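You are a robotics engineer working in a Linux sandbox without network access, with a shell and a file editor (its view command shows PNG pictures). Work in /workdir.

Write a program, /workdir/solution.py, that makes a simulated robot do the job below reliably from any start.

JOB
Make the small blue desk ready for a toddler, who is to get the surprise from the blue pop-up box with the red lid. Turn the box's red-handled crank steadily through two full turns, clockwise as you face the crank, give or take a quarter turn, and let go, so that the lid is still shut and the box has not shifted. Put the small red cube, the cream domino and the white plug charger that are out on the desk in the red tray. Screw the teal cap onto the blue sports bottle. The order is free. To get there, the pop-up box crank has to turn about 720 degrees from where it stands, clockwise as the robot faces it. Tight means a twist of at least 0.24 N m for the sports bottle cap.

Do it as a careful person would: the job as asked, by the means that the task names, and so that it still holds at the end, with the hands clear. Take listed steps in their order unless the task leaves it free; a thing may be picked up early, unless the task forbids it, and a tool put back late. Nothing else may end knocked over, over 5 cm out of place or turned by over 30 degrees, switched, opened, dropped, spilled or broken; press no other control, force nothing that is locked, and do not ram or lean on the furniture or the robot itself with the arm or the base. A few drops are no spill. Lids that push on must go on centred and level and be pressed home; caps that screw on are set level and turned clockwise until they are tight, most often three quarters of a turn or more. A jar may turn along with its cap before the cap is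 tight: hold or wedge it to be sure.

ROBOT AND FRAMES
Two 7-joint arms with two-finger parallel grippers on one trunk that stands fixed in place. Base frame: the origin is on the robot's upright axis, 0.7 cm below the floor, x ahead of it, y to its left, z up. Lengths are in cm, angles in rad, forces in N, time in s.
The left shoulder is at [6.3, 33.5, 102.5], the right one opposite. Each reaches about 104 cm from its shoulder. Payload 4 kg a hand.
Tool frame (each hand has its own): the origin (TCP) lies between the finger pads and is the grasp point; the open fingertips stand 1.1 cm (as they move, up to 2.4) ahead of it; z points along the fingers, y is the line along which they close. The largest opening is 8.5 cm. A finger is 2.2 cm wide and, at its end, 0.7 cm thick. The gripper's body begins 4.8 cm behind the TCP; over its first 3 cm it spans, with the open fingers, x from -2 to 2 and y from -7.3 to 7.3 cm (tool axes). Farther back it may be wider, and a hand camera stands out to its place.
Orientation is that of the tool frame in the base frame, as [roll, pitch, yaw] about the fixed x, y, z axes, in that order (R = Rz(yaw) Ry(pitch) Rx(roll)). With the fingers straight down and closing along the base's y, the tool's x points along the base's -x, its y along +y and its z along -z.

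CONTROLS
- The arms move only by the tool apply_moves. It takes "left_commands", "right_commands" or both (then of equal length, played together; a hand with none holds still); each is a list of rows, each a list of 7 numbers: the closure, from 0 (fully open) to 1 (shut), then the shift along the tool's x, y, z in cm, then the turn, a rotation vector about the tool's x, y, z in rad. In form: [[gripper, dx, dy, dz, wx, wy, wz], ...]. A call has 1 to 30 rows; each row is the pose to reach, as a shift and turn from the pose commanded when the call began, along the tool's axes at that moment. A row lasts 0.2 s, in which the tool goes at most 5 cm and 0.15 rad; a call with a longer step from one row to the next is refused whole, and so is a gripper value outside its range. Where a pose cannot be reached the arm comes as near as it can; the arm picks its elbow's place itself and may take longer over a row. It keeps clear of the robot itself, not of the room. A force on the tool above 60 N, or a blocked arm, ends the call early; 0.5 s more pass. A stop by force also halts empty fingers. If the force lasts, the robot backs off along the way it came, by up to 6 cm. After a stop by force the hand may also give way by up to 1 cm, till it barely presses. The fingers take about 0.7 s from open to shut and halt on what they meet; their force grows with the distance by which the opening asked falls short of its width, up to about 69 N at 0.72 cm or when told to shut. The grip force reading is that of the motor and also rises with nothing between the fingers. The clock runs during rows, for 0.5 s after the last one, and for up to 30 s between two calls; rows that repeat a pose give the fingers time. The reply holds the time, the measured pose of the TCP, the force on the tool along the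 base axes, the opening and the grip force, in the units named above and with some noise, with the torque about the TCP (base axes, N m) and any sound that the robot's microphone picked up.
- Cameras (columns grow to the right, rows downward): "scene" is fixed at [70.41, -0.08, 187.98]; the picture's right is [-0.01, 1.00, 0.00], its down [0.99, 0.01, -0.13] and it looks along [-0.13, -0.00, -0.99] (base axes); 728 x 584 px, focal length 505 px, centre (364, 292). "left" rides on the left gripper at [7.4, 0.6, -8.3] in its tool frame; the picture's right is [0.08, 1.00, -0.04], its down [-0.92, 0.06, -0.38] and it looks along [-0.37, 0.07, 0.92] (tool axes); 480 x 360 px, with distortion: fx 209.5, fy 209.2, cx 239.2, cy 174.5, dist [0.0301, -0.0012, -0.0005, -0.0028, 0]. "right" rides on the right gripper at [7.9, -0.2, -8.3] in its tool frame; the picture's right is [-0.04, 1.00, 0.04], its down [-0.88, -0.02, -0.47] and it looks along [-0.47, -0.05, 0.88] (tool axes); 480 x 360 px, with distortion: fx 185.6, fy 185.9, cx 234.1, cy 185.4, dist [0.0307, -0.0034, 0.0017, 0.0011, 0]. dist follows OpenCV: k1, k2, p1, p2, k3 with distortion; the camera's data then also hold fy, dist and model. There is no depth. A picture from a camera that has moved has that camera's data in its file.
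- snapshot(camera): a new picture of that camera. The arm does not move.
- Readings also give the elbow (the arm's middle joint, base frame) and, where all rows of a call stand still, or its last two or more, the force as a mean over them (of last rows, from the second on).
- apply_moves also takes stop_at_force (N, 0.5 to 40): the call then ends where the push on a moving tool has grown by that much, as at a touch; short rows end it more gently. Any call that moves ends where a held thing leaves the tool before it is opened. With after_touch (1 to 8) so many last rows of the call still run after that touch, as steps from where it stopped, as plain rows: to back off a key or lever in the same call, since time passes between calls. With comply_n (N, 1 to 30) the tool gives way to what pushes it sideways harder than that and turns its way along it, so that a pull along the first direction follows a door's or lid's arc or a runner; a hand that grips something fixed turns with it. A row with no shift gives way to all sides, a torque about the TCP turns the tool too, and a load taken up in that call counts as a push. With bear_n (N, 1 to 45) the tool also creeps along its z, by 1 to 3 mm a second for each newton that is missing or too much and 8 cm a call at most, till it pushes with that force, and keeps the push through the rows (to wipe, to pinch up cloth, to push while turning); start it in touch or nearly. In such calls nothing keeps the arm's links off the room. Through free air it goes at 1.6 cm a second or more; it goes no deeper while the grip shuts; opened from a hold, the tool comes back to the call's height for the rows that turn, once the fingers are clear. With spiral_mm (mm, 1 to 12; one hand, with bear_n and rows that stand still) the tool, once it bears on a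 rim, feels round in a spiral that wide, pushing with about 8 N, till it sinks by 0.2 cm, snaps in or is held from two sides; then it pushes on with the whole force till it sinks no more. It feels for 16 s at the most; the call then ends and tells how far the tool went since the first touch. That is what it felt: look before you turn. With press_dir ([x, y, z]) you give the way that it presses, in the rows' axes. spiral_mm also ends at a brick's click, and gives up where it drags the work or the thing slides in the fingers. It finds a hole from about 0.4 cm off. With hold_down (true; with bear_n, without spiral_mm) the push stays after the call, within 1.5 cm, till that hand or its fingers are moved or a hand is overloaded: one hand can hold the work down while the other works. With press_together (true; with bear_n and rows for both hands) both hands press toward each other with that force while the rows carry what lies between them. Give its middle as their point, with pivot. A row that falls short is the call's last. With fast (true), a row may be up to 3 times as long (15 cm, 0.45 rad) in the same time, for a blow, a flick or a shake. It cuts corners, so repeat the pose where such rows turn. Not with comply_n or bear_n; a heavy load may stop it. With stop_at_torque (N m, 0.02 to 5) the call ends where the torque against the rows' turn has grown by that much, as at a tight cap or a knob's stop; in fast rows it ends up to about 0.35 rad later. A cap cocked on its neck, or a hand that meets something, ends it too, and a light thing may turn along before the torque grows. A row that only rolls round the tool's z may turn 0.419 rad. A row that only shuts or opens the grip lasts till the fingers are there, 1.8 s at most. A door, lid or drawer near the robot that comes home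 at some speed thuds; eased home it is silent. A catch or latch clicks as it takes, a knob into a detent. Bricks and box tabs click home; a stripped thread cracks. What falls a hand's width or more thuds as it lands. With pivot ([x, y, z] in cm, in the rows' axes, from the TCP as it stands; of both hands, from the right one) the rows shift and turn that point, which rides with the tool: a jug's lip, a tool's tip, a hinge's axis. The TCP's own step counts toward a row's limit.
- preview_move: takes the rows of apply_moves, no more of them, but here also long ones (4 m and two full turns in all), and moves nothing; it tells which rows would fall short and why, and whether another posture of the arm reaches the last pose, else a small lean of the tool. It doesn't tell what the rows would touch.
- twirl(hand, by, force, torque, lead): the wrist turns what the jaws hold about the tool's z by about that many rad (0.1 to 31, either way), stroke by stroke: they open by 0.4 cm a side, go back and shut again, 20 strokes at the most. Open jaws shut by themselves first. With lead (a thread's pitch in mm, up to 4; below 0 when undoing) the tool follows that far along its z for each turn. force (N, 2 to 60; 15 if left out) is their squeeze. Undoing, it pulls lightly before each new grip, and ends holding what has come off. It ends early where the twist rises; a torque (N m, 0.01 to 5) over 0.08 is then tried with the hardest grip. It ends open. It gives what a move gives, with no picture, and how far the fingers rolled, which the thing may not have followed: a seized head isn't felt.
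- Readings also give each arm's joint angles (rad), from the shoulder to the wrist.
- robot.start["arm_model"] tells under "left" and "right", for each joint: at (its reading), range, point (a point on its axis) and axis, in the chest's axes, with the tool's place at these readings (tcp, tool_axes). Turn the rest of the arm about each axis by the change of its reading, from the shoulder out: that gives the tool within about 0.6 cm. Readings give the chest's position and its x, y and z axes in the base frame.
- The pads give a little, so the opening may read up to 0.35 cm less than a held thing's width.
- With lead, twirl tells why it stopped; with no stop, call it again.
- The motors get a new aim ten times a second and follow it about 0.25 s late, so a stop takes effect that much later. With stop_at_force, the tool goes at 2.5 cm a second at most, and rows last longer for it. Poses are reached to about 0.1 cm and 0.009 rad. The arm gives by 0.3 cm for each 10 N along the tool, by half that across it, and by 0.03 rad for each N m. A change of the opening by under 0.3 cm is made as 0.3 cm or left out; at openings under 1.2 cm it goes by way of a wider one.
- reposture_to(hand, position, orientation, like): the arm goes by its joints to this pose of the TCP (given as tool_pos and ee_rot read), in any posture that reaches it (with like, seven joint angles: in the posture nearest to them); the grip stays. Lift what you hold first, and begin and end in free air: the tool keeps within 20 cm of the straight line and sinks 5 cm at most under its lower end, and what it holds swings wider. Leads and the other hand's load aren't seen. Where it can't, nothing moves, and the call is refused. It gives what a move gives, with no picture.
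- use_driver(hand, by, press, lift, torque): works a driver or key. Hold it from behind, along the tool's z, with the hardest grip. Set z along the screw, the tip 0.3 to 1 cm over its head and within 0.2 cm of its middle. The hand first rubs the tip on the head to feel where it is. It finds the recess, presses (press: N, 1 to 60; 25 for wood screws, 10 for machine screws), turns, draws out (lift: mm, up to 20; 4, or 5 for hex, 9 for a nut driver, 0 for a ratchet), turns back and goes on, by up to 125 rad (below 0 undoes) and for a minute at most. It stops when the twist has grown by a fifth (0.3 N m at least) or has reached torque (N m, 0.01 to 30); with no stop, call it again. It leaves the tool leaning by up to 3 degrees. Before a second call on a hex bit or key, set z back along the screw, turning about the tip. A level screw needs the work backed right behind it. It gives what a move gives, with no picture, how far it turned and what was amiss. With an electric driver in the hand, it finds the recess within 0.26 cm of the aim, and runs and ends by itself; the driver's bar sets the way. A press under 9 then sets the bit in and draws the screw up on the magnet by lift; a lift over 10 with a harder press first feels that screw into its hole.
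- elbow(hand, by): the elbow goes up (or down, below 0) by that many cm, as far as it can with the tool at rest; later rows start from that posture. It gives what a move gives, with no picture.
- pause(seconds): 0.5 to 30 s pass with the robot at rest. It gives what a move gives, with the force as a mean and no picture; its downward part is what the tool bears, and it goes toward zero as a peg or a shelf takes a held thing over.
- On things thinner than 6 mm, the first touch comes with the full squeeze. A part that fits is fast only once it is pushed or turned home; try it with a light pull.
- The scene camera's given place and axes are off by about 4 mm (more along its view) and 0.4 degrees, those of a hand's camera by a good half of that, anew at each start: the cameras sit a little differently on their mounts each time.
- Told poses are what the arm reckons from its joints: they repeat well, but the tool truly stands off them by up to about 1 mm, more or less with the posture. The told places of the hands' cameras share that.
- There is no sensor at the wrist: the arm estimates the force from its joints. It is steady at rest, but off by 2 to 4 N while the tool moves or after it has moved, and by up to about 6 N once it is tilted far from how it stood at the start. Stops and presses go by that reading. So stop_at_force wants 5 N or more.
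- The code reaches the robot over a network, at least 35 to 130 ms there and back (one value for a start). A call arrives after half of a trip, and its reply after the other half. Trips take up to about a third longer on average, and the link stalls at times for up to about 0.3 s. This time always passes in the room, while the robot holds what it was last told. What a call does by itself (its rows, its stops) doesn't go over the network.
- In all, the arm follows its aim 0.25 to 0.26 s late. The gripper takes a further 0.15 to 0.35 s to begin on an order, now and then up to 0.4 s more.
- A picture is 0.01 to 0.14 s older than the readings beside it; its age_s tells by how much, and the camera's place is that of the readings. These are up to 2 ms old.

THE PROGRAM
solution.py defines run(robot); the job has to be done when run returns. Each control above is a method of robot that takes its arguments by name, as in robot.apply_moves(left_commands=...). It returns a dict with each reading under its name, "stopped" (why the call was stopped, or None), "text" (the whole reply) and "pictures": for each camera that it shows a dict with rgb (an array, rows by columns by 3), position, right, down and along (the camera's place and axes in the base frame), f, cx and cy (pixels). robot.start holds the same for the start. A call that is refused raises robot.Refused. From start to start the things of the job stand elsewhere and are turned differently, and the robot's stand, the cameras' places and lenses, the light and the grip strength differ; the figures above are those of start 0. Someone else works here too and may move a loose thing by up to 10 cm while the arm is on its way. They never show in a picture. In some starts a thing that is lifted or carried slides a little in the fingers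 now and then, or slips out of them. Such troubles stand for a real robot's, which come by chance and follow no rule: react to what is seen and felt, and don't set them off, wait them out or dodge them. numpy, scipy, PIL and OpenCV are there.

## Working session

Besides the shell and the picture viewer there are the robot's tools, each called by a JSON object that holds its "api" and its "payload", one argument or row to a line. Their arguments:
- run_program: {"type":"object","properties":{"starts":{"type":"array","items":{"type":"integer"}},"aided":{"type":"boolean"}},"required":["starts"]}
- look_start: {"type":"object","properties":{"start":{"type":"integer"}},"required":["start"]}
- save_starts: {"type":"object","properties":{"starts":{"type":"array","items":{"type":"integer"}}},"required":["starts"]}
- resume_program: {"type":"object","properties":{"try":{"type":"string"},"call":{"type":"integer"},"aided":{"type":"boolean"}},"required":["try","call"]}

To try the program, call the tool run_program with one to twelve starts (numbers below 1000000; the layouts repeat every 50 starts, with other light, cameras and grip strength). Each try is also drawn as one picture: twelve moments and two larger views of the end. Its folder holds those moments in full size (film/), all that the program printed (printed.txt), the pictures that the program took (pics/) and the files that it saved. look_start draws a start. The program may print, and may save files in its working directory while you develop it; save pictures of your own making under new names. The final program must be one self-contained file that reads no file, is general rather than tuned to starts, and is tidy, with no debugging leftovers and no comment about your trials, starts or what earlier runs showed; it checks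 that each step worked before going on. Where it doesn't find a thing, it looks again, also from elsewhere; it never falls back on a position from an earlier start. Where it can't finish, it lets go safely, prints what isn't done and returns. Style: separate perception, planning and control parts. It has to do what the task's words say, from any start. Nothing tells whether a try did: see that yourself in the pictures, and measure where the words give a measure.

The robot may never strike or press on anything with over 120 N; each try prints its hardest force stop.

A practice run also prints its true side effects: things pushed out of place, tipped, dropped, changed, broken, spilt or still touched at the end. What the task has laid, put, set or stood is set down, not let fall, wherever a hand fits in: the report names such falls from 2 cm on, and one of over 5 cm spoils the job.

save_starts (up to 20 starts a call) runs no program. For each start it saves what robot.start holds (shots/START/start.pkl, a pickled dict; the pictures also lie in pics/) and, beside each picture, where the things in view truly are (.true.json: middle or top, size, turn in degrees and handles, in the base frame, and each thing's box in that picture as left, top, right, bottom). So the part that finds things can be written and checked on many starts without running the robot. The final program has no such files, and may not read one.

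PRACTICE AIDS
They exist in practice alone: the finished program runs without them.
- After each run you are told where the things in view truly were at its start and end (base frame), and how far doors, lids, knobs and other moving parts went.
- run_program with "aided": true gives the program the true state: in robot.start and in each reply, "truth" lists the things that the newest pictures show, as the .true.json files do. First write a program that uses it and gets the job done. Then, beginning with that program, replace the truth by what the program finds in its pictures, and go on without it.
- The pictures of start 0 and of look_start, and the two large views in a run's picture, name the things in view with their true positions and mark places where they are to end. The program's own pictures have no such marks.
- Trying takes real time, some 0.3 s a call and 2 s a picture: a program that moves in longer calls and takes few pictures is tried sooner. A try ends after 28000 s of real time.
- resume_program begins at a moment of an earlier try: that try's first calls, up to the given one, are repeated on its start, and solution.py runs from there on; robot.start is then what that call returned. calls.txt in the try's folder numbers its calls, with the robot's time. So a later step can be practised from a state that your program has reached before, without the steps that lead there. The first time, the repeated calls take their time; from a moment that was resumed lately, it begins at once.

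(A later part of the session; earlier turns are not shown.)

```bash
cd /workdir && ls && wc -l src/* dev/* && cat src/a_geometry.py
```

```text
dev
pics
runs
shots
solution.py
src
start0
tab.py
v
  383 src/a_geometry.py
  530 src/b_perception.py
  521 src/c_planning.py
  146 src/d_control.py
   13 dev/collect.py
   15 dev/e1.py
   17 dev/e2.py
   19 dev/e3.py
   19 dev/e4.py
   23 dev/e5.py
   32 dev/e6.py
   29 dev/e7.py
   42 dev/lib0.py
   10 dev/mont.py
   30 dev/off.py
   18 dev/ov.py
    5 dev/t1.py
 1852 total
"""Make the small blue desk ready for a toddler.

The cube, the domino and the charger go into the tray, the cap is screwed onto
the bottle, and the crank of the pop-up box is turned twice.

The file has five parts: geometry, perception, planning, control and the job.
Lengths are in cm and angles in rad, in the robot's base frame.
"""
from dataclasses import dataclass, field, replace
from functools import cached_property, lru_cache
from itertools import islice, product
from typing import NamedTuple, Optional

import cv2
import numpy as np
from scipy import ndimage
from scipy.spatial.distance import cdist
from scipy.spatial.transform import Rotation

# =============================================================================
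# Geometry: poses, solids and the things on the desk
# =============================================================================

DEG = np.pi / 180
UP = np.array([0.0, 0.0, 1.0])


def heading(angle):
    return np.array([np.cos(angle), np.sin(angle), 0.0])


def bearing(vector):
    return float(np.arctan2(vector[1], vector[0]))


def wrap(angle):
    return (angle + np.pi) % (2 * np.pi) - np.pi


def turn_about(axis, angle):
    return Rotation.from_rotvec(np.asarray(axis, float) * angle).as_matrix()


def yaw_matrix(angle):
    c, s = np.cos(angle), np.sin(angle)
    return np.array([[c, -s, 0.0], [s, c, 0.0], [0.0, 0.0, 1.0]])


def apart(a, b):
    """Distance between two points as seen from above."""
    return float(np.hypot(a[0] - b[0], a[1] - b[1]))


def at_height(point, z):
    return np.array([point[0], point[1], z], float)


def circle(centre, radius, first=(1, 0, 0), second=(0, 1, 0), count=40):
    angles = np.linspace(0, 2 * np.pi, count, endpoint=False)[:, None]
    return centre + radius * (np.cos(angles) * first + np.sin(angles) * second)


class Pose(NamedTuple):
    """The place of a TCP and the tool's axes as columns."""
    p: np.ndarray
    axes: np.ndarray

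    def shifted(self, by):
        return Pose(self.p + by, self.axes)

    def raised(self, by):
        return self.shifted(UP * by)

    def swung(self, centre, angle):
        """This pose, turned about the upright line through centre."""
        turn = yaw_matrix(angle)
        return Pose(centre + turn @ (self.p - centre), turn @ self.axes)

    def to_base(self, points):
        return points @ self.axes.T + self.p

    def to_tool(self, points):
        return (points - self.p) @ self.axes

    def turn_to(self, other):
        return Rotation.from_matrix(self.axes.T @ other.axes).as_rotvec()

    @property
    def azimuth(self):
        return wrap(bearing(self.axes[:, 1]) + np.pi / 2)


def hand_axes(azimuth, tilt, lean=0.0):
    """Fingers tilted from straight down toward azimuth, the camera on that side."""
    return (yaw_matrix(azimuth) @ turn_about((1, 0, 0), lean)
            @ turn_about((0, 1, 0), -tilt) @ np.diag([1.0, -1.0, -1.0]))


def interpolate(poses, step, turn):
    """The way along poses in bounded steps, without its first pose."""
    way = []
    for a, b in zip(poses, poses[1:]):
        shift, spin = b.p - a.p, a.turn_to(b)
        count = int(np.ceil(max(np.linalg.norm(shift) / step, np.linalg.norm(spin) / turn, 1)))
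        shares = np.arange(1, count + 1)[:, None] / count
        turns = Rotation.from_rotvec(shares * spin).as_matrix()
        way += [Pose(a.p + share * shift, a.axes @ t) for share, t in zip(shares, turns)]
    return way


class Balls(NamedTuple):
    """A body as a set of spheres."""
    centres: np.ndarray
    radii: np.ndarray

    def distance(self, points):
        return (cdist(points, self.centres) - self.radii).min(axis=1)

    def joined(self, other):
        return Balls(np.vstack([self.centres, other.centres]), np.r_[self.radii, other.radii])


BOX_CORNERS = np.array(list(product((-0.5, 0.5), (-0.5, 0.5), (0.0, 1.0))))


@dataclass(eq=False)
class Solid:
    """An upright block or cylinder; foot is the middle of its underside."""
    foot: np.ndarray
    size: tuple
    yaw: float = 0.0
    is_round: bool = False

    @property
    def top(self):
        return self.foot + UP * self.size[2]

    @property
    def middle(self):
        return self.foot + UP * self.size[2] / 2

    def to_base(self, points):
        return np.asarray(points, float) @ yaw_matrix(self.yaw).T + self.foot

    def to_own(self, points):
        return (points - self.foot) @ yaw_matrix(self.yaw)

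    def corners(self):
        if self.is_round:
            return np.vstack([circle(end, self.size[0] / 2) for end in (self.foot, self.top)])
        return self.to_base(BOX_CORNERS * self.size)

    def grown(self, by):
        return Solid(self.foot - UP * by, tuple(np.add(self.size, 2 * by)), self.yaw, self.is_round)

    def flat_distance(self, points):
        """Signed distance to the outline as seen from above."""
        own = self.to_own(points)[..., :2]
        if self.is_round:
            return np.linalg.norm(own, axis=-1) - self.size[0] / 2
        out = np.abs(own) - np.array(self.size[:2]) / 2
        return np.linalg.norm(np.maximum(out, 0), axis=-1) + np.minimum(out.max(axis=-1), 0)

    def distance(self, points):
        side = self.flat_distance(points)
        high = np.abs(points[..., 2] - self.middle[2]) - self.size[2] / 2
        outside = np.hypot(np.maximum(side, 0), np.maximum(high, 0))
        return outside + np.minimum(np.maximum(side, high), 0)

    def hides(self, points, eye):
        """Which of the points lie behind this solid as seen from eye."""
        block = replace(self, yaw=bearing(eye - self.foot)) if self.is_round else self
        start = block.to_own(points) - UP * self.size[2] / 2
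        way = block.to_own(eye) - UP * self.size[2] / 2 - start + 1e-9
        a, b = ((side * np.array(self.size) - start) / way for side in (-0.5, 0.5))
        enter, leave = np.minimum(a, b).max(axis=-1), np.maximum(a, b).min(axis=-1)
        return np.maximum(enter, 0) < np.minimum(leave, 1)

    def skin(self):
        """Points spread over the surface."""
        if self.is_round:
            return self.corners()[::2]
        steps = np.linspace(-0.5, 0.5, 5)
        return self.to_base(np.array(list(product(steps, steps, (0.0, 1.0)))) * self.size)


@dataclass(eq=False)
class Item:
    """A small thing for the tray; a plug's pins stand out along its body's x."""
    name: str
    body: Solid
    pins: float = 0.0

    @property
    def whole(self):
        length, width, height = self.body.size
        return Solid(self.body.to_base((self.pins / 2, 0, 0)),
                     (length + self.pins, width, height), self.body.yaw)


@dataclass(eq=False)
class Tray:
    outer: Solid
    WALL = 0.45
    FLOOR = 0.4

    @property
    def inner(self):
        length, width, height = self.outer.size
        return Solid(self.outer.foot + UP * self.FLOOR,
                     (length - 2 * self.WALL, width - 2 * self.WALL, height - self.FLOOR),
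                     self.outer.yaw)

    def solids(self):
        length, width, height = self.outer.size
        walls = []
        for side in (-0.5, 0.5):
            walls += [((side * (length - self.WALL), 0, 0), (self.WALL, width, height)),
                      ((0, side * (width - self.WALL), 0), (length, self.WALL, height))]
        return [Solid(self.outer.to_base(at), size, self.outer.yaw) for at, size in walls]

    def holds(self, item):
        return self.inner.flat_distance(item.body.foot) < -0.5


@dataclass(eq=False)
class PopUpBox:
    """A cubic toy whose x runs along the crank's shaft, away from the crank.

    Its parts are given as shares of its edge. The crank's angle counts
    clockwise from upright, as one faces the crank.
    """
    lid_top: np.ndarray
    edge: float
    yaw: float
    crank: float = 0.0
    HEIGHT, LID_WIDTH, LID_THICKNESS = 1.04, 1.03, 0.03
    SHAFT_HEIGHT, THROW = 0.54, 0.27
    HANDLE_OUT, HANDLE_LENGTH, HANDLE_RADIUS = 0.25, 0.23, 0.06

    @property
    def body(self):
        width, height = self.LID_WIDTH * self.edge, self.HEIGHT * self.edge
        return Solid(self.lid_top - UP * height, (width, width, height), self.yaw)

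    def part(self, foot, size):
        return Solid(self.body.to_base(np.multiply(foot, self.edge)),
                     tuple(np.multiply(size, self.edge)), self.yaw)

    @property
    def lid(self):
        return self.part((0, 0, self.HEIGHT - self.LID_THICKNESS),
                         (self.LID_WIDTH, self.LID_WIDTH, self.LID_THICKNESS))

    @property
    def latch(self):
        return self.part((0, 0.57, 0.99), (0.23, 0.14, 0.06))

    @property
    def hub(self):
        """The middle of the circle on which the handle's middle runs."""
        return self.part((-0.5 - self.HANDLE_OUT, 0, self.SHAFT_HEIGHT), (0, 0, 0)).foot

    @property
    def handle(self):
        return self.hub + turn_about(heading(self.yaw), self.crank) @ UP * self.THROW * self.edge

    def handle_corners(self):
        half = heading(self.yaw) * self.HANDLE_LENGTH * self.edge / 2
        return np.vstack([circle(self.handle + end, self.HANDLE_RADIUS * self.edge,
                                 heading(self.yaw + np.pi / 2), UP, 20) for end in (half, -half)])

    def solids(self):
        size = tuple(np.multiply((0.38, 0.13, 0.13), self.edge))
        foot = self.handle + (heading(self.yaw) * 0.07 - UP * 0.065) * self.edge
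        return [self.body, self.latch, Solid(foot, size, self.yaw)]


@dataclass(eq=False)
class Bottle:
    """An upright bottle; its parts are given as shares of its height."""
    mouth: np.ndarray
    height: float
    NECK_WIDTH, BODY_WIDTH, BOOT_WIDTH = 0.223, 0.28, 0.311
    BOOT_TOP, BODY_TOP, NECK_FOOT = 0.32, 0.84, 0.9

    @property
    def foot(self):
        return self.mouth - UP * self.height

    def part(self, width, low, high):
        return Solid(self.foot + UP * low * self.height,
                     tuple(np.multiply((width, width, high - low), self.height)), is_round=True)

    @property
    def neck(self):
        return self.part(self.NECK_WIDTH, self.NECK_FOOT, 1.0)

    @property
    def body(self):
        return self.part(self.BODY_WIDTH, self.BOOT_TOP, self.BODY_TOP)

    def solids(self):
        return [self.part(self.BOOT_WIDTH, 0.0, self.BOOT_TOP),
                self.part(self.BODY_WIDTH, self.BOOT_TOP, self.NECK_FOOT), self.neck]

    def standing_at(self, place):
        return Bottle(at_height(place, self.mouth[2]), self.height)


@dataclass(eq=False)
class Cap:
    """A round cap whose spout points along its x; parts as shares of its width."""
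    foot: np.ndarray
    width: float
    yaw: float
    WALL_HEIGHT, FULL_HEIGHT, SPOUT_REACH, SPOUT_WIDTH = 0.43, 0.815, 0.59, 0.25
    SEAT_DEPTH = 0.245
    WIDTH_PER_BOTTLE = 0.256

    @property
    def wall(self):
        return Solid(self.foot, tuple(np.multiply((1, 1, self.WALL_HEIGHT), self.width)),
                     self.yaw, True)

    @property
    def spout(self):
        length = self.SPOUT_REACH + 0.2
        foot = np.multiply((self.SPOUT_REACH - length / 2, 0, self.WALL_HEIGHT), self.width)
        size = np.multiply((length, self.SPOUT_WIDTH, self.FULL_HEIGHT - self.WALL_HEIGHT), self.width)
        return Solid(self.wall.to_base(foot), tuple(size), self.yaw)

    def spout_corners(self):
        """The spout is a bar that slants up from the middle of the cap."""
        side_view = ((-0.17, 0.56), (-0.12, 0.43), (0.05, 0.43), (self.SPOUT_REACH, 0.63), (0.52, self.FULL_HEIGHT))
        own = [(x, y * self.SPOUT_WIDTH, z) for x, z in side_view for y in (-0.5, 0.5)]
        return self.wall.to_base(np.multiply(own, self.width))

    def solids(self):
        """The room that the cap takes whichever way its spout points."""
        size = np.multiply((2 * self.SPOUT_REACH, 2 * self.SPOUT_REACH, self.FULL_HEIGHT), self.width)
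        return [Solid(self.foot, tuple(size), is_round=True)]

    def seated_on(self, bottle):
        return replace(self, foot=bottle.mouth - UP * self.SEAT_DEPTH * self.width)


@dataclass(eq=False)
class World:
    """What is known of the desk; a thing that wasn't found is None or left out."""
    desk: Solid
    box: PopUpBox
    tray: Optional[Tray] = None
    bottle: Optional[Bottle] = None
    cap: Optional[Cap] = None
    items: dict = field(default_factory=dict)
    clutter: list = field(default_factory=list)

    @property
    def level(self):
        return self.desk.top[2]

    def outline(self):
        """Points round the edge of the desk's top."""
        return Solid(self.desk.top, (*self.desk.size[:2], 0), self.desk.yaw).skin()

    def room(self):
        """The wall behind the desk and the screen that hangs out from it."""
        depth, width, height = self.desk.size
        wall = self.desk.to_base((depth / 2 + 12, 0, 0))
        screen = self.desk.to_base((0.42 * depth + 10, 0, height + 0.93 * depth))
        return [Solid(foot, (20, 3 * width, 200), self.desk.yaw) for foot in (wall, screen)]

    def obstacles(self, *but):
        """Everything on and over the desk except the things named."""
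        solids = self.room() + self.clutter
        for name in ("box", "tray", "bottle", "cap"):
            thing = getattr(self, name)
            if thing is not None and name not in but:
                solids += thing.solids()
        return solids + [item.whole for name, item in self.items.items() if name not in but]
```

```bash
cd /workdir && cat src/b_perception.py
```

```text
# =============================================================================
# Perception: finding the things in the pictures
# =============================================================================

CELL = 0.25
ITEM_NAMES = ("charger", "domino", "cube")
# Sizes of the small things as shares of the pop-up box's edge: first guesses for the fits.
ITEM_SHAPES = {"charger": (0.33, 0.27, 0.18), "domino": (0.36, 0.18, 0.06), "cube": (0.227, 0.227, 0.227)}
ITEM_COLOURS = {"charger": "white", "domino": "white", "cube": "red"}
PIN_LENGTH = 0.14


class View:
    """A picture with its camera; robot_parts are the Balls that may block its sight."""

    def __init__(self, picture, robot_parts=None):
        self.eye = np.asarray(picture["position"], float)
        self.axes = np.array([picture["right"], picture["down"], picture["along"]], float)
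        self.focal = np.array([picture["f"], picture.get("fy", picture["f"])])
        self.centre = np.array([picture["cx"], picture["cy"]]) - 0.5
        self.lens = np.asarray(picture.get("dist", np.zeros(5)), float)
        self.on_hand = "dist" in picture
        self.rgb = cv2.GaussianBlur(np.asarray(picture["rgb"], np.float32), (0, 0), 0.7)
        self.desk_outline = None
        self.clear = np.ones(self.rgb.shape[:2], np.uint8)
        self._masks, self._shades = {}, {}
        if robot_parts is not None:
            self._blank_out(robot_parts)

    def _blank_out(self, balls):
        for centre, radius in zip(*balls):
            ray = centre - self.eye
            if ray @ self.axes[2] > radius + 1:
                first = np.cross(ray, self.axes[0])
                second = np.cross(ray, first)
                rim = circle(centre, radius + 0.15, first / np.linalg.norm(first),
                             second / np.linalg.norm(second), 10)
                self.paint(self.clear, rim, 0)

    def project(self, points):
        local = (points - self.eye) @ self.axes.T
        depth = np.maximum(local[..., 2], 0.5)
        x, y = local[..., 0] / depth, local[..., 1] / depth
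        k1, k2, p1, p2, k3 = self.lens
        r2 = np.minimum(x * x + y * y, 3.0)
        radial = 1 + r2 * (k1 + r2 * (k2 + r2 * k3))
        u, v = np.clip(x, -2, 2), np.clip(y, -2, 2)
        bent = np.stack([x * radial + 2 * p1 * u * v + p2 * (r2 + 2 * u * u),
                         y * radial + 2 * p2 * u * v + p1 * (r2 + 2 * v * v)], axis=-1)
        return bent * self.focal + self.centre

    def on_level(self, pixel, z):
        """The point at height z that a pixel near the picture's middle shows."""
        ray = np.append((pixel - self.centre) / self.focal, 1) @ self.axes
        return self.eye + ray * (z - self.eye[2]) / ray[2]

    def paint(self, image, points, value=1):
        """Fill the outline of a convex body."""
        hull = cv2.convexHull(np.round(self.project(points) * 8).astype(np.int32))
        return cv2.fillConvexPoly(image, hull, value, shift=3)

    def silhouette(self, points):
        return self.paint(np.zeros_like(self.clear), points).astype(bool)

    @staticmethod
    def sample(image, pixels):
        """Values between pixels; zero outside the picture."""
        return ndimage.map_coordinates(image, [pixels[..., 1], pixels[..., 0]], np.float32, order=1)

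    def sees(self, points, hiders=()):
        seen = self.sample(self.clear, self.project(points)) > 0.99
        for solid in hiders:
            seen &= ~solid.hides(points, self.eye)
        return seen

    def doubt(self, point):
        """By how many pixels the camera's mounting may shift the picture of a point."""
        place, angle = (0.15, 0.2 * DEG) if self.on_hand else (0.35, 0.35 * DEG)
        return self.focal[0] * np.hypot(place / np.linalg.norm(point - self.eye), angle)

    @cached_property
    def _desk_pixels(self):
        region = self.silhouette(self.desk_outline) & (self.clear > 0)
        return self.rgb[region] if region.sum() > 200 else self.rgb.reshape(-1, 3)

    def shade(self, colour):
        """A picture that is high on things of that colour and drops at their outline."""
        if colour not in self._shades:
            r, g, b = cv2.split(self.rgb)
            if colour == "red":
                shade = (r - g) / (r + g + b + 15)
            elif colour == "white":
                shade = np.sqrt(np.minimum(r, g) / 160)
            elif colour == "cyan":
                shade = (np.minimum(g, b + 15) - r) / 90
            else:
                pixels = self._desk_pixels
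                bluish = pixels[pixels[:, 2] >= np.minimum(pixels[:, 0] + 10, pixels[:, 2].max())]
                desk = np.median(bluish, axis=0)
                hue = (desk[1] - desk[0]) / max(desk[2] - desk[0], 1)
                shade = 4 * (np.minimum(g, b + 10) - r - hue * np.abs(b - r)) / (b + 15)
                shade = cv2.GaussianBlur(shade, (0, 0), 0.8)
            self._shades[colour] = shade
        return self._shades[colour]

    def mask(self, colour):
        """Where the picture has that colour, as zeros and ones."""
        if colour not in self._masks:
            r, g, b = cv2.split(self.rgb)
            if colour == "red":
                mask = r > 1.7 * np.maximum(g, b) + 10
            elif colour == "blue":
                mask = (b > 1.25 * r + 8) & (b > g) & (g > r + 3) & (g > 0.3 * b)
            elif colour == "cyan":
                mask = (np.minimum(g, b) > 1.25 * r + 25) & (g > 0.66 * b) & (g > 70)
            elif colour == "white":
                dark, bright = np.percentile(self._desk_pixels.min(axis=1), (50, 99.8))
                least = self.rgb.min(axis=2)
                mask = (least > dark + max(0.45 * (bright - dark), 40)) & (least > 0.55 * self.rgb.max(axis=2))
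            else:
                mask = (self.shade("teal") > 0.35) & (b > 1.3 * r)
            self._masks[colour] = mask.astype(np.float32)
        return self._masks[colour]


# --- Tools: patches of colour on a level, and outline fitting -----------------

def level_grid(area, z, cell=CELL):
    """Points at height z that cover a solid's outline."""
    u, v = (np.arange(-side / 2, side / 2, cell) for side in area.size[:2])
    own = np.stack(np.meshgrid(u, v, [z - area.foot[2]], indexing="ij"), axis=-1)[:, :, 0]
    return area.to_base(own)


def coloured(views, colour, points, hiders=()):
    """Which points have that colour in every view that sees them, and how many views do."""
    agreed, count = np.ones(points.shape[:-1], bool), np.zeros(points.shape[:-1], int)
    for view in views:
        seen = view.sees(points, hiders)
        agreed &= ~seen | (view.sample(view.mask(colour), view.project(points)) > 0.3)
        count += seen
    return agreed & (count > 0), count


def patches(mask, grid, least_area):
    """Connected patches of a mask over a level grid as (area, flat Solid), largest first."""
    cell = np.linalg.norm(grid[0, 1] - grid[0, 0])
    mask = ndimage.binary_fill_holes(ndimage.binary_closing(mask, iterations=2))
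    labels, count = ndimage.label(ndimage.binary_opening(mask))
    found = []
    for label in range(1, count + 1):
        points = grid[labels == label]
        if len(points) * cell ** 2 >= least_area:
            centre, sides, angle = cv2.minAreaRect(points[:, :2].astype(np.float32))
            yaw = angle * DEG + (np.pi / 2 if sides[0] < sides[1] else 0)
            found.append((len(points) * cell ** 2,
                          Solid(at_height(centre, points[0, 2]), (max(sides), min(sides), 0), yaw)))
    return sorted(found, key=lambda each: -each[0])


class Edges(NamedTuple):
    """Places on a model's outline, each between two of its points, and the edge found there."""
    first: np.ndarray
    second: np.ndarray
    share: np.ndarray
    normal: np.ndarray
    found: np.ndarray
    strength: np.ndarray

    def misfit(self, pixels):
        at = pixels[self.first] + self.share * (pixels[self.second] - pixels[self.first])
        return ((at - self.found) * self.normal).sum(axis=1)


def find_edges(view, shade, points, pixels, reach, hiders, others):
    """Search across the outline of a convex body for where the shade drops."""
    hull = cv2.convexHull(pixels.astype(np.float32), returnPoints=False).ravel()
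    sides = pixels[np.roll(hull, -1)] - pixels[hull]
    lengths = np.linalg.norm(sides, axis=1) + 1e-9
    ends = np.cumsum(lengths)
    along = np.arange(0.5, ends[-1], max(1.5, ends[-1] / 240))
    side = np.searchsorted(ends, along)
    first, second = hull[side], np.roll(hull, -1)[side]
    share = (1 - (ends[side] - along) / lengths[side])[:, None]
    normal = sides[side][:, ::-1] * (1, -1) / lengths[side][:, None]
    at = pixels[first] + share * sides[side]
    usable = view.sees(points[first] + share * (points[second] - points[first]), hiders)
    for other in others:
        usable &= np.array([cv2.pointPolygonTest(other, tuple(p), True) < -1.5 for p in at.tolist()], bool)
    steps = np.arange(-reach - 2.5, reach + 2.6, 0.25)
    lines = at[:, None] + steps[:, None] * normal[:, None]
    drop = -ndimage.gaussian_filter1d(view.sample(shade, lines), 2.5, axis=1, order=1, mode="nearest") * 4
    drop *= ndimage.minimum_filter1d(view.sample(view.clear, lines), 17, axis=1) > 0.99
    peaks = (drop == ndimage.maximum_filter1d(drop, 5, axis=1)) & (np.abs(steps) <= reach)
    best = np.argmax(drop * peaks * (1 - 0.5 * (steps / reach) ** 2), axis=1)
    rows = np.arange(len(best))
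    edges = Edges(first, second, share, normal, lines[rows, best], (drop * peaks)[rows, best])
    return Edges(*(each[usable] for each in edges))


def fit_outline(views, colour, model, guess, spread, reach, hiders=()):
    """Fit a model of convex parts to the outlines that the views show.

    model maps the parameters to one array of points for each part; spread tells
    how far each may lie from its guess; reach is the first search width in cm.
    Each view may shift as far as its mounting is in doubt. Returns the
    parameters, the share of the visible outline that lies on an edge, and the shifts.
    """
    guess, count = np.asarray(guess, float), len(guess)
    middle = model(guess)[0].mean(axis=0)
    scale = np.r_[spread, np.repeat([view.doubt(middle) for view in views], 2)]
    unknown, support = np.zeros(len(scale)), 0.0

    def outlines(values):
        parts = model(guess + (values * scale)[:count])
        shifts = (values * scale)[count:].reshape(-1, 2)
        return [(view, points, view.project(points) + shift)
                for view, shift in zip(views, shifts) for points in parts]

    for shrink in (1, 1, 0.5, 0.25, 0, 0):
        shown, edges, slack = outlines(unknown), [], []
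        for view, points, pixels in shown:
            width = max(2.5, shrink * reach * view.focal[0] / np.linalg.norm(middle - view.eye))
            others = [cv2.convexHull(each.astype(np.float32)) for owner, _, each in shown
                      if owner is view and each is not pixels]
            edges.append(find_edges(view, view.shade(colour), points, pixels, width, hiders, others))
            slack.append(np.full(len(edges[-1].first), 0.3 * width))
        strength, slack = np.concatenate([each.strength for each in edges]), np.concatenate(slack)
        if (strength > 0.03).sum() < 8:
            return guess, 0.0, np.zeros((len(views), 2))

        def misfit(values):
            return np.concatenate([each.misfit(pixels) for each, (_, _, pixels) in zip(edges, outlines(values))])

        error = misfit(unknown)
        slope = np.stack([(misfit(unknown + 0.01 * unit) - error) / 0.01 for unit in np.eye(len(scale))], axis=1)
        step = np.zeros(len(scale))
        for _ in range(5):
            weight = 0.5 * np.clip(strength / 0.1 - 0.2, 0, 1) / (1 + ((error + slope @ step) / slack) ** 2)
            step = -np.linalg.solve(slope.T * weight @ slope + np.eye(len(scale)), slope.T * weight @ error + unknown)
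        unknown = unknown + step
        support = np.mean((np.abs(error + slope @ step) < 1.5) & (strength > 0.04))
    return guess + (unknown * scale)[:count], float(support), (unknown * scale)[count:].reshape(-1, 2)


# --- The pop-up box and the desk ---------------------------------------------

def rough_desk_middle(scene):
    """About where the desk stands, from the blue in the scene picture."""
    blue = ndimage.binary_opening(scene.mask("blue") > 0, iterations=3)
    if not blue.any():
        return scene.on_level(scene.centre, 72.0)
    return scene.on_level(np.argwhere(blue).mean(axis=0)[::-1], 72.0)


def fit_box(views, box, spread, reach):
    """The box with its lid and handle fitted to the views, the fit's support and the views' shifts."""
    def make(v):
        return PopUpBox(v[:3], *v[3:])

    values, support, shifts = fit_outline(
        views, "red", lambda v: [make(v).lid.corners(), make(v).handle_corners()],
        [*box.lid_top, box.edge, box.yaw, box.crank], spread, reach)
    return make(values), support, shifts


def find_crank(views, box):
    """The crank's angle, or None if its handle isn't to be seen."""
    angles, scores = np.arange(-180, 180, 4) * DEG, []
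    for angle in angles:
        turned = replace(box, crank=angle)
        points = np.vstack([turned.handle + (turned.handle_corners() - turned.handle) * k for k in (0.4, 0.9)])
        scores.append(np.mean([view.sees(points, [box.body.grown(0.3)])
                               * (view.sample(view.mask("red"), view.project(points)) - 0.4)
                               * np.clip(view.sample(view.shade("red"), view.project(points)), 0.25, 0.5)
                               for view in views]))
    return angles[np.argmax(scores)] if max(scores) > 0.03 else None


def find_box(views):
    """The lid is the widest red patch on which all views agree, at whatever height that is."""
    area = Solid(np.array([65.0, rough_desk_middle(views[0])[1], 0.0]), (70, 100, 0))
    best = (0.0,)
    for z in np.arange(68.0, 104.0, 0.75):
        grid = level_grid(area, z, 0.6)
        red, count = coloured(views, "red", grid)
        room = ndimage.distance_transform_edt(red & (count > 1)) * 0.6
        width = np.sort(room, axis=None)[-60:].mean()
        if width > best[0]:
            best = (width, grid[np.unravel_index(room.argmax(), room.shape)], room.max())
    if best[0] < 3:
        return None
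    _, middle, half = best
    grid = level_grid(Solid(middle, (3.2 * half, 3.2 * half, 0)), middle[2])
    lid = patches(coloured(views, "red", grid)[0], grid, 1)[0][1]
    box = PopUpBox(lid.foot, lid.size[1] / PopUpBox.LID_WIDTH, wrap(4 * lid.yaw) / 4)
    box.crank = find_crank(views, box) or 0.0
    box, support, shifts = fit_box(views, box, (1, 1, 1.5, 0.7, 0.1, 0.3), 1.2)
    for view, shift in zip(views, shifts):
        view.centre = view.centre + shift
    return box if support > 0.5 else None


def find_desk(views, box):
    """The blue top on which the box stands."""
    grid = level_grid(Solid(box.body.foot, (130, 170, 0), box.yaw), box.body.foot[2], 0.5)
    votes = [view.sample(view.mask("blue"), view.project(grid)) > 0.5 for view in views]
    blue = (np.sum(votes, axis=0) >= 2) & (votes[0] | ~views[0].sees(grid))
    labels, _ = ndimage.label(ndimage.binary_opening(blue, iterations=2))
    areas = np.bincount(labels.ravel())[1:]
    points = grid[labels == areas.argmax() + 1]
    yaws = box.yaw + np.arange(-30, 31) * DEG
    bounds = [np.percentile(points @ yaw_matrix(yaw), (0.4, 99.6), axis=0) for yaw in yaws]
    best = int(np.argmin([np.prod((high - low)[:2]) for low, high in bounds]))
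    (low, high), yaw = bounds[best], yaws[best]
    return Solid(at_height(yaw_matrix(yaw) @ (low + high) / 2, 0), (*(high - low)[:2] + 1, high[2]), yaw)


# --- The bottle and its cap --------------------------------------------------

def fit_bottle(views, bottle, spread, reach, hiders=()):
    """The bottle fitted to the views, or None; spread is for its foot and its height."""
    def make(v):
        return Bottle(v[:3] + UP * v[3], v[3])

    def model(v):
        neck, body = make(v).neck, make(v).body
        return [neck.corners(), np.vstack([body.corners(), circle(neck.foot, 0.53 * neck.size[0])])]

    values, support, _ = fit_outline(views, "cyan", model, [*bottle.foot, bottle.height], spread, reach, hiders)
    return make(values) if support > 0.45 else None


def find_bottle(views, world):
    edge, hiders = world.box.edge, [world.box.body.grown(0.5)]
    grid = level_grid(world.desk, world.level, 0.5)
    cyan = np.ones(grid.shape[:2], bool)
    for height in (0.85, 1.1, 1.35):
        agreed, count = coloured(views, "cyan", grid + UP * height * edge, hiders)
        cyan &= agreed & (count > 1)
    for _, patch in patches(cyan, grid, 5)[:2]:
        bottle = fit_bottle(views, Bottle(patch.foot + UP * 1.9 * edge, 1.9 * edge), (2, 2, 0.2, 1.5), 1.8, hiders)
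        if bottle is not None:
            return bottle
    return None


def fit_cap(views, cap, spread, reach, hiders=()):
    """The cap fitted to the views, or None; spread is for its foot, width and yaw."""
    def make(v):
        return Cap(v[:3], *v[3:])

    values, support, _ = fit_outline(views, "teal", lambda v: [make(v).wall.corners(), make(v).spout_corners()],
                                     [*cap.foot, cap.width, cap.yaw], spread, reach, hiders)
    return make(values) if support > 0.4 else None


def spout_direction(views, cap):
    """The yaw at which the spout's outline lies best on edges in the pictures."""
    yaws = np.arange(0, 360, 5) * DEG
    scores = np.zeros(len(yaws))
    for view in views:
        green = np.log(view.rgb[..., 1] + 10)
        slopes = [ndimage.gaussian_filter(green, 0.8, order=order) for order in ((0, 1), (1, 0))]
        for index, yaw in enumerate(yaws):
            hull = cv2.convexHull(view.project(replace(cap, yaw=yaw).spout_corners()).astype(np.float32))[:, 0]
            for a, b in zip(hull, np.roll(hull, -1, axis=0)):
                normal = (b - a)[::-1] * (1, -1)
                lines = (np.linspace(a, b, 12)
                         + np.arange(-1.5, 1.6, 0.75)[:, None, None] * normal / (np.linalg.norm(normal) + 1e-6))
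                across = sum(view.sample(slope, lines) * part for slope, part in zip(slopes, normal))
                scores[index] += np.abs((across * view.sample(view.clear, lines)).mean(axis=1)).max()
    return yaws[scores.argmax()]


def tall_things(world):
    solids = world.box.solids() + (world.bottle.solids() if world.bottle else [])
    return [solid.grown(0.4) for solid in solids]


def find_cap(views, world, area):
    """The cap where it stands within an area of the desk, or None."""
    width = Cap.WIDTH_PER_BOTTLE * world.bottle.height if world.bottle else 0.5 * world.box.edge
    grid, hiders = level_grid(area, world.level + 0.3 * width), tall_things(world)
    for size, patch in patches(coloured(views, "teal", grid, hiders)[0], grid, 0.25 * width ** 2):
        if size < 2 * width ** 2 and patch.size[1] > 0.55 * width:
            cap = Cap(at_height(patch.foot, world.level), width, 0.0)
            for reach in (1.0, 0.4):
                cap.yaw = spout_direction(views, cap)
                cap = fit_cap(views, cap, (1, 1, 0.1, 0.1, 0.05), reach, hiders)
                if cap is None:
                    break
            else:
                return cap
    return None


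# --- The tray and the small things -------------------------------------------

def fit_tray(views, world, outer, reach, size_spread):
    def make(v):
        return Solid(at_height(v, world.level), tuple(v[3:]), v[2])

    def model(v):
        rim = make(v)
        rounded = [circle((u * (v[3] / 2 - 1.2), w * (v[4] / 2 - 1.2), z), radius, count=12)
                   for u, w in product((-1, 1), (-1, 1))
                   for z, radius in ((0.3, 0.8), (v[5] - 0.2, 1.2))]
        return [rim.to_base(np.vstack(rounded))]

    values, support, _ = fit_outline(views, "red", model, [*outer.foot[:2], outer.yaw, *outer.size],
                                     (1.5, 1.5, 0.15, 2 * size_spread, size_spread, 0.1), reach, tall_things(world))
    return Tray(make(values)) if support > 0.55 else None


def find_tray(views, world):
    grid = level_grid(world.desk.grown(7), world.level + 1.5)
    red = coloured(views, "red", grid, tall_things(world))[0]
    for _, patch in patches(red, grid, 50)[:1]:
        length = 1.35 * world.box.edge
        return fit_tray(views, world, replace(patch, size=(length, 0.555 * length, 0.14 * length)), 1.5, 0.5)
    return None


def overlap(views, colour, body, hiders):
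    """How well the picture of a block covers just the pixels of that colour around it."""
    both = either = 0
    for view in views:
        if view.sees(body.corners(), hiders).mean() > 0.7:
            mask, inside = view.mask(colour) > 0, view.silhouette(body.corners())
            near = view.silhouette(body.grown(0.8).corners())
            both += (mask & inside).sum()
            either += ((mask & near) | inside).sum()
    return both / max(either, 1)


def fit_block(views, colour, body, hiders, size_spread):
    """The block fitted to the views and how good the fit is, from 0 to 1."""
    def make(v):
        return Solid(at_height(v, body.foot[2]), tuple(np.multiply(body.size, v[3])), v[2])

    values, support, _ = fit_outline(views, colour, lambda v: [make(v).corners()],
                                     [*body.foot[:2], body.yaw, 1.0], (1, 1, 0.4, size_spread), 0.7, hiders)
    return make(values), support * overlap(views, colour, make(values), hiders)


def pin_evidence(views, body, pins):
    """How much brighter the desk is where a plug's two pins would be than between and beside them."""
    length, width, height = body.size
    evidence = []
    for view in views:
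        own = [[(length / 2 + out * pins, across * width, height / 2) for out in (0.5, 0.65, 0.8)]
               for across in np.linspace(-0.6, 0.6, 25)]
        line = view.sample(view.shade("white"), view.project(body.to_base(own))).mean(axis=1)
        evidence.append(min(line[3:12].max(), line[13:22].max()) - max(line[9:16].min(), min(line[0], line[-1])))
    return max(evidence)


def fit_item(views, world, name, patch):
    """A small thing of that name fitted to a patch, on whichever face it lies, with a score."""
    length, width, height = np.multiply(ITEM_SHAPES[name], world.box.edge)
    faces = [((length, width, height), 1.0)]
    if name != "cube":
        faces += [((length, height, width), 0.9), ((width, height, length), 0.85)]
    colour, hiders, fits = ITEM_COLOURS[name], tall_things(world), []
    for size, likelihood in faces:
        turns = [Solid(patch.foot, size, patch.yaw + turn) for turn in np.arange(0, 180, 15) * DEG]
        start = max(turns, key=lambda body: overlap(views, colour, body, hiders))
        for turn in (0, np.pi / 2) if name == "charger" else (0,):
            body, score = fit_block(views, colour, replace(start, yaw=start.yaw + turn), hiders, 0.03)
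            if name == "charger" and size[0] == length:
                pins = PIN_LENGTH * world.box.edge
                for each in (body, replace(body, yaw=body.yaw + np.pi)):
                    bonus = np.clip(pin_evidence(views, each, pins), 0, 0.3)
                    fits.append((likelihood * score * (1 + bonus), Item(name, each, pins)))
            else:
                fits.append((likelihood * score, Item(name, body)))
    return max(fits, key=lambda each: each[0])


def find_items(views, world, area, names):
    """The named small things within an area of the desk. The red cube isn't sought in the red tray."""
    fits = []
    for colour in {ITEM_COLOURS[name] for name in names}:
        grid = level_grid(area, world.level + (1.4 if colour == "red" else 0.7))
        mask = coloured(views, colour, grid, tall_things(world) + [each.grown(0.3) for each in world.clutter[:1]])[0]
        mask &= world.desk.flat_distance(grid) < 0.5
        if colour == "red" and world.tray is not None:
            mask &= coloured(views, colour, grid, tall_things(world) + [world.tray.outer.grown(0.35)])[0]
        for size, patch in patches(mask, grid, 2.0)[:8]:
            if size > 60 or world.desk.flat_distance(patch.foot) > -0.7:
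                continue
            in_tray = world.tray is not None and world.tray.inner.flat_distance(patch.foot) < 0
            patch.foot[2] = world.level + Tray.FLOOR * in_tray
            fits += [fit_item(views, world, name, patch) for name in names if ITEM_COLOURS[name] == colour]
    items = {}
    for score, item in sorted(fits, key=lambda each: -each[0]):
        is_taken = any(apart(item.body.foot, each.body.foot) < 1.8 for each in items.values())
        if score > 0.3 and item.name not in items and not is_taken:
            items[item.name] = item
    return items


def find_router(views, world):
    """The large white thing on the desk and the room that its aerials take at its back."""
    grid = level_grid(world.desk, world.level + 2.5, 0.5)
    for _, patch in patches(coloured(views, "white", grid, tall_things(world))[0], grid, 70)[:1]:
        body = Solid(at_height(patch.foot, world.level), (*patch.size[:2], 0.33 * world.box.edge), patch.yaw)
        own = world.desk.to_own(body.corners())
        back = world.desk.to_base((own[:, 0].max() + 1, own[:, 1].mean(), world.level))
        return [body, Solid(back, (4, np.ptp(own[:, 1]), 1.45 * world.box.edge), world.desk.yaw)]
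    return []


def survey(views, desk=None):
    """All things on the desk from views all round, the scene's first; None without the box."""
    box = find_box(views)
    if box is None:
        return None
    world = World(desk or find_desk(views, box), box)
    for view in views:
        view.desk_outline = world.outline()
    world.bottle = find_bottle(views, world)
    world.clutter = find_router(views, world)
    world.tray = find_tray(views, world)
    world.cap = find_cap(views, world, world.desk)
    world.items = find_items(views, world, world.desk.grown(1), ITEM_NAMES)
    return world
```

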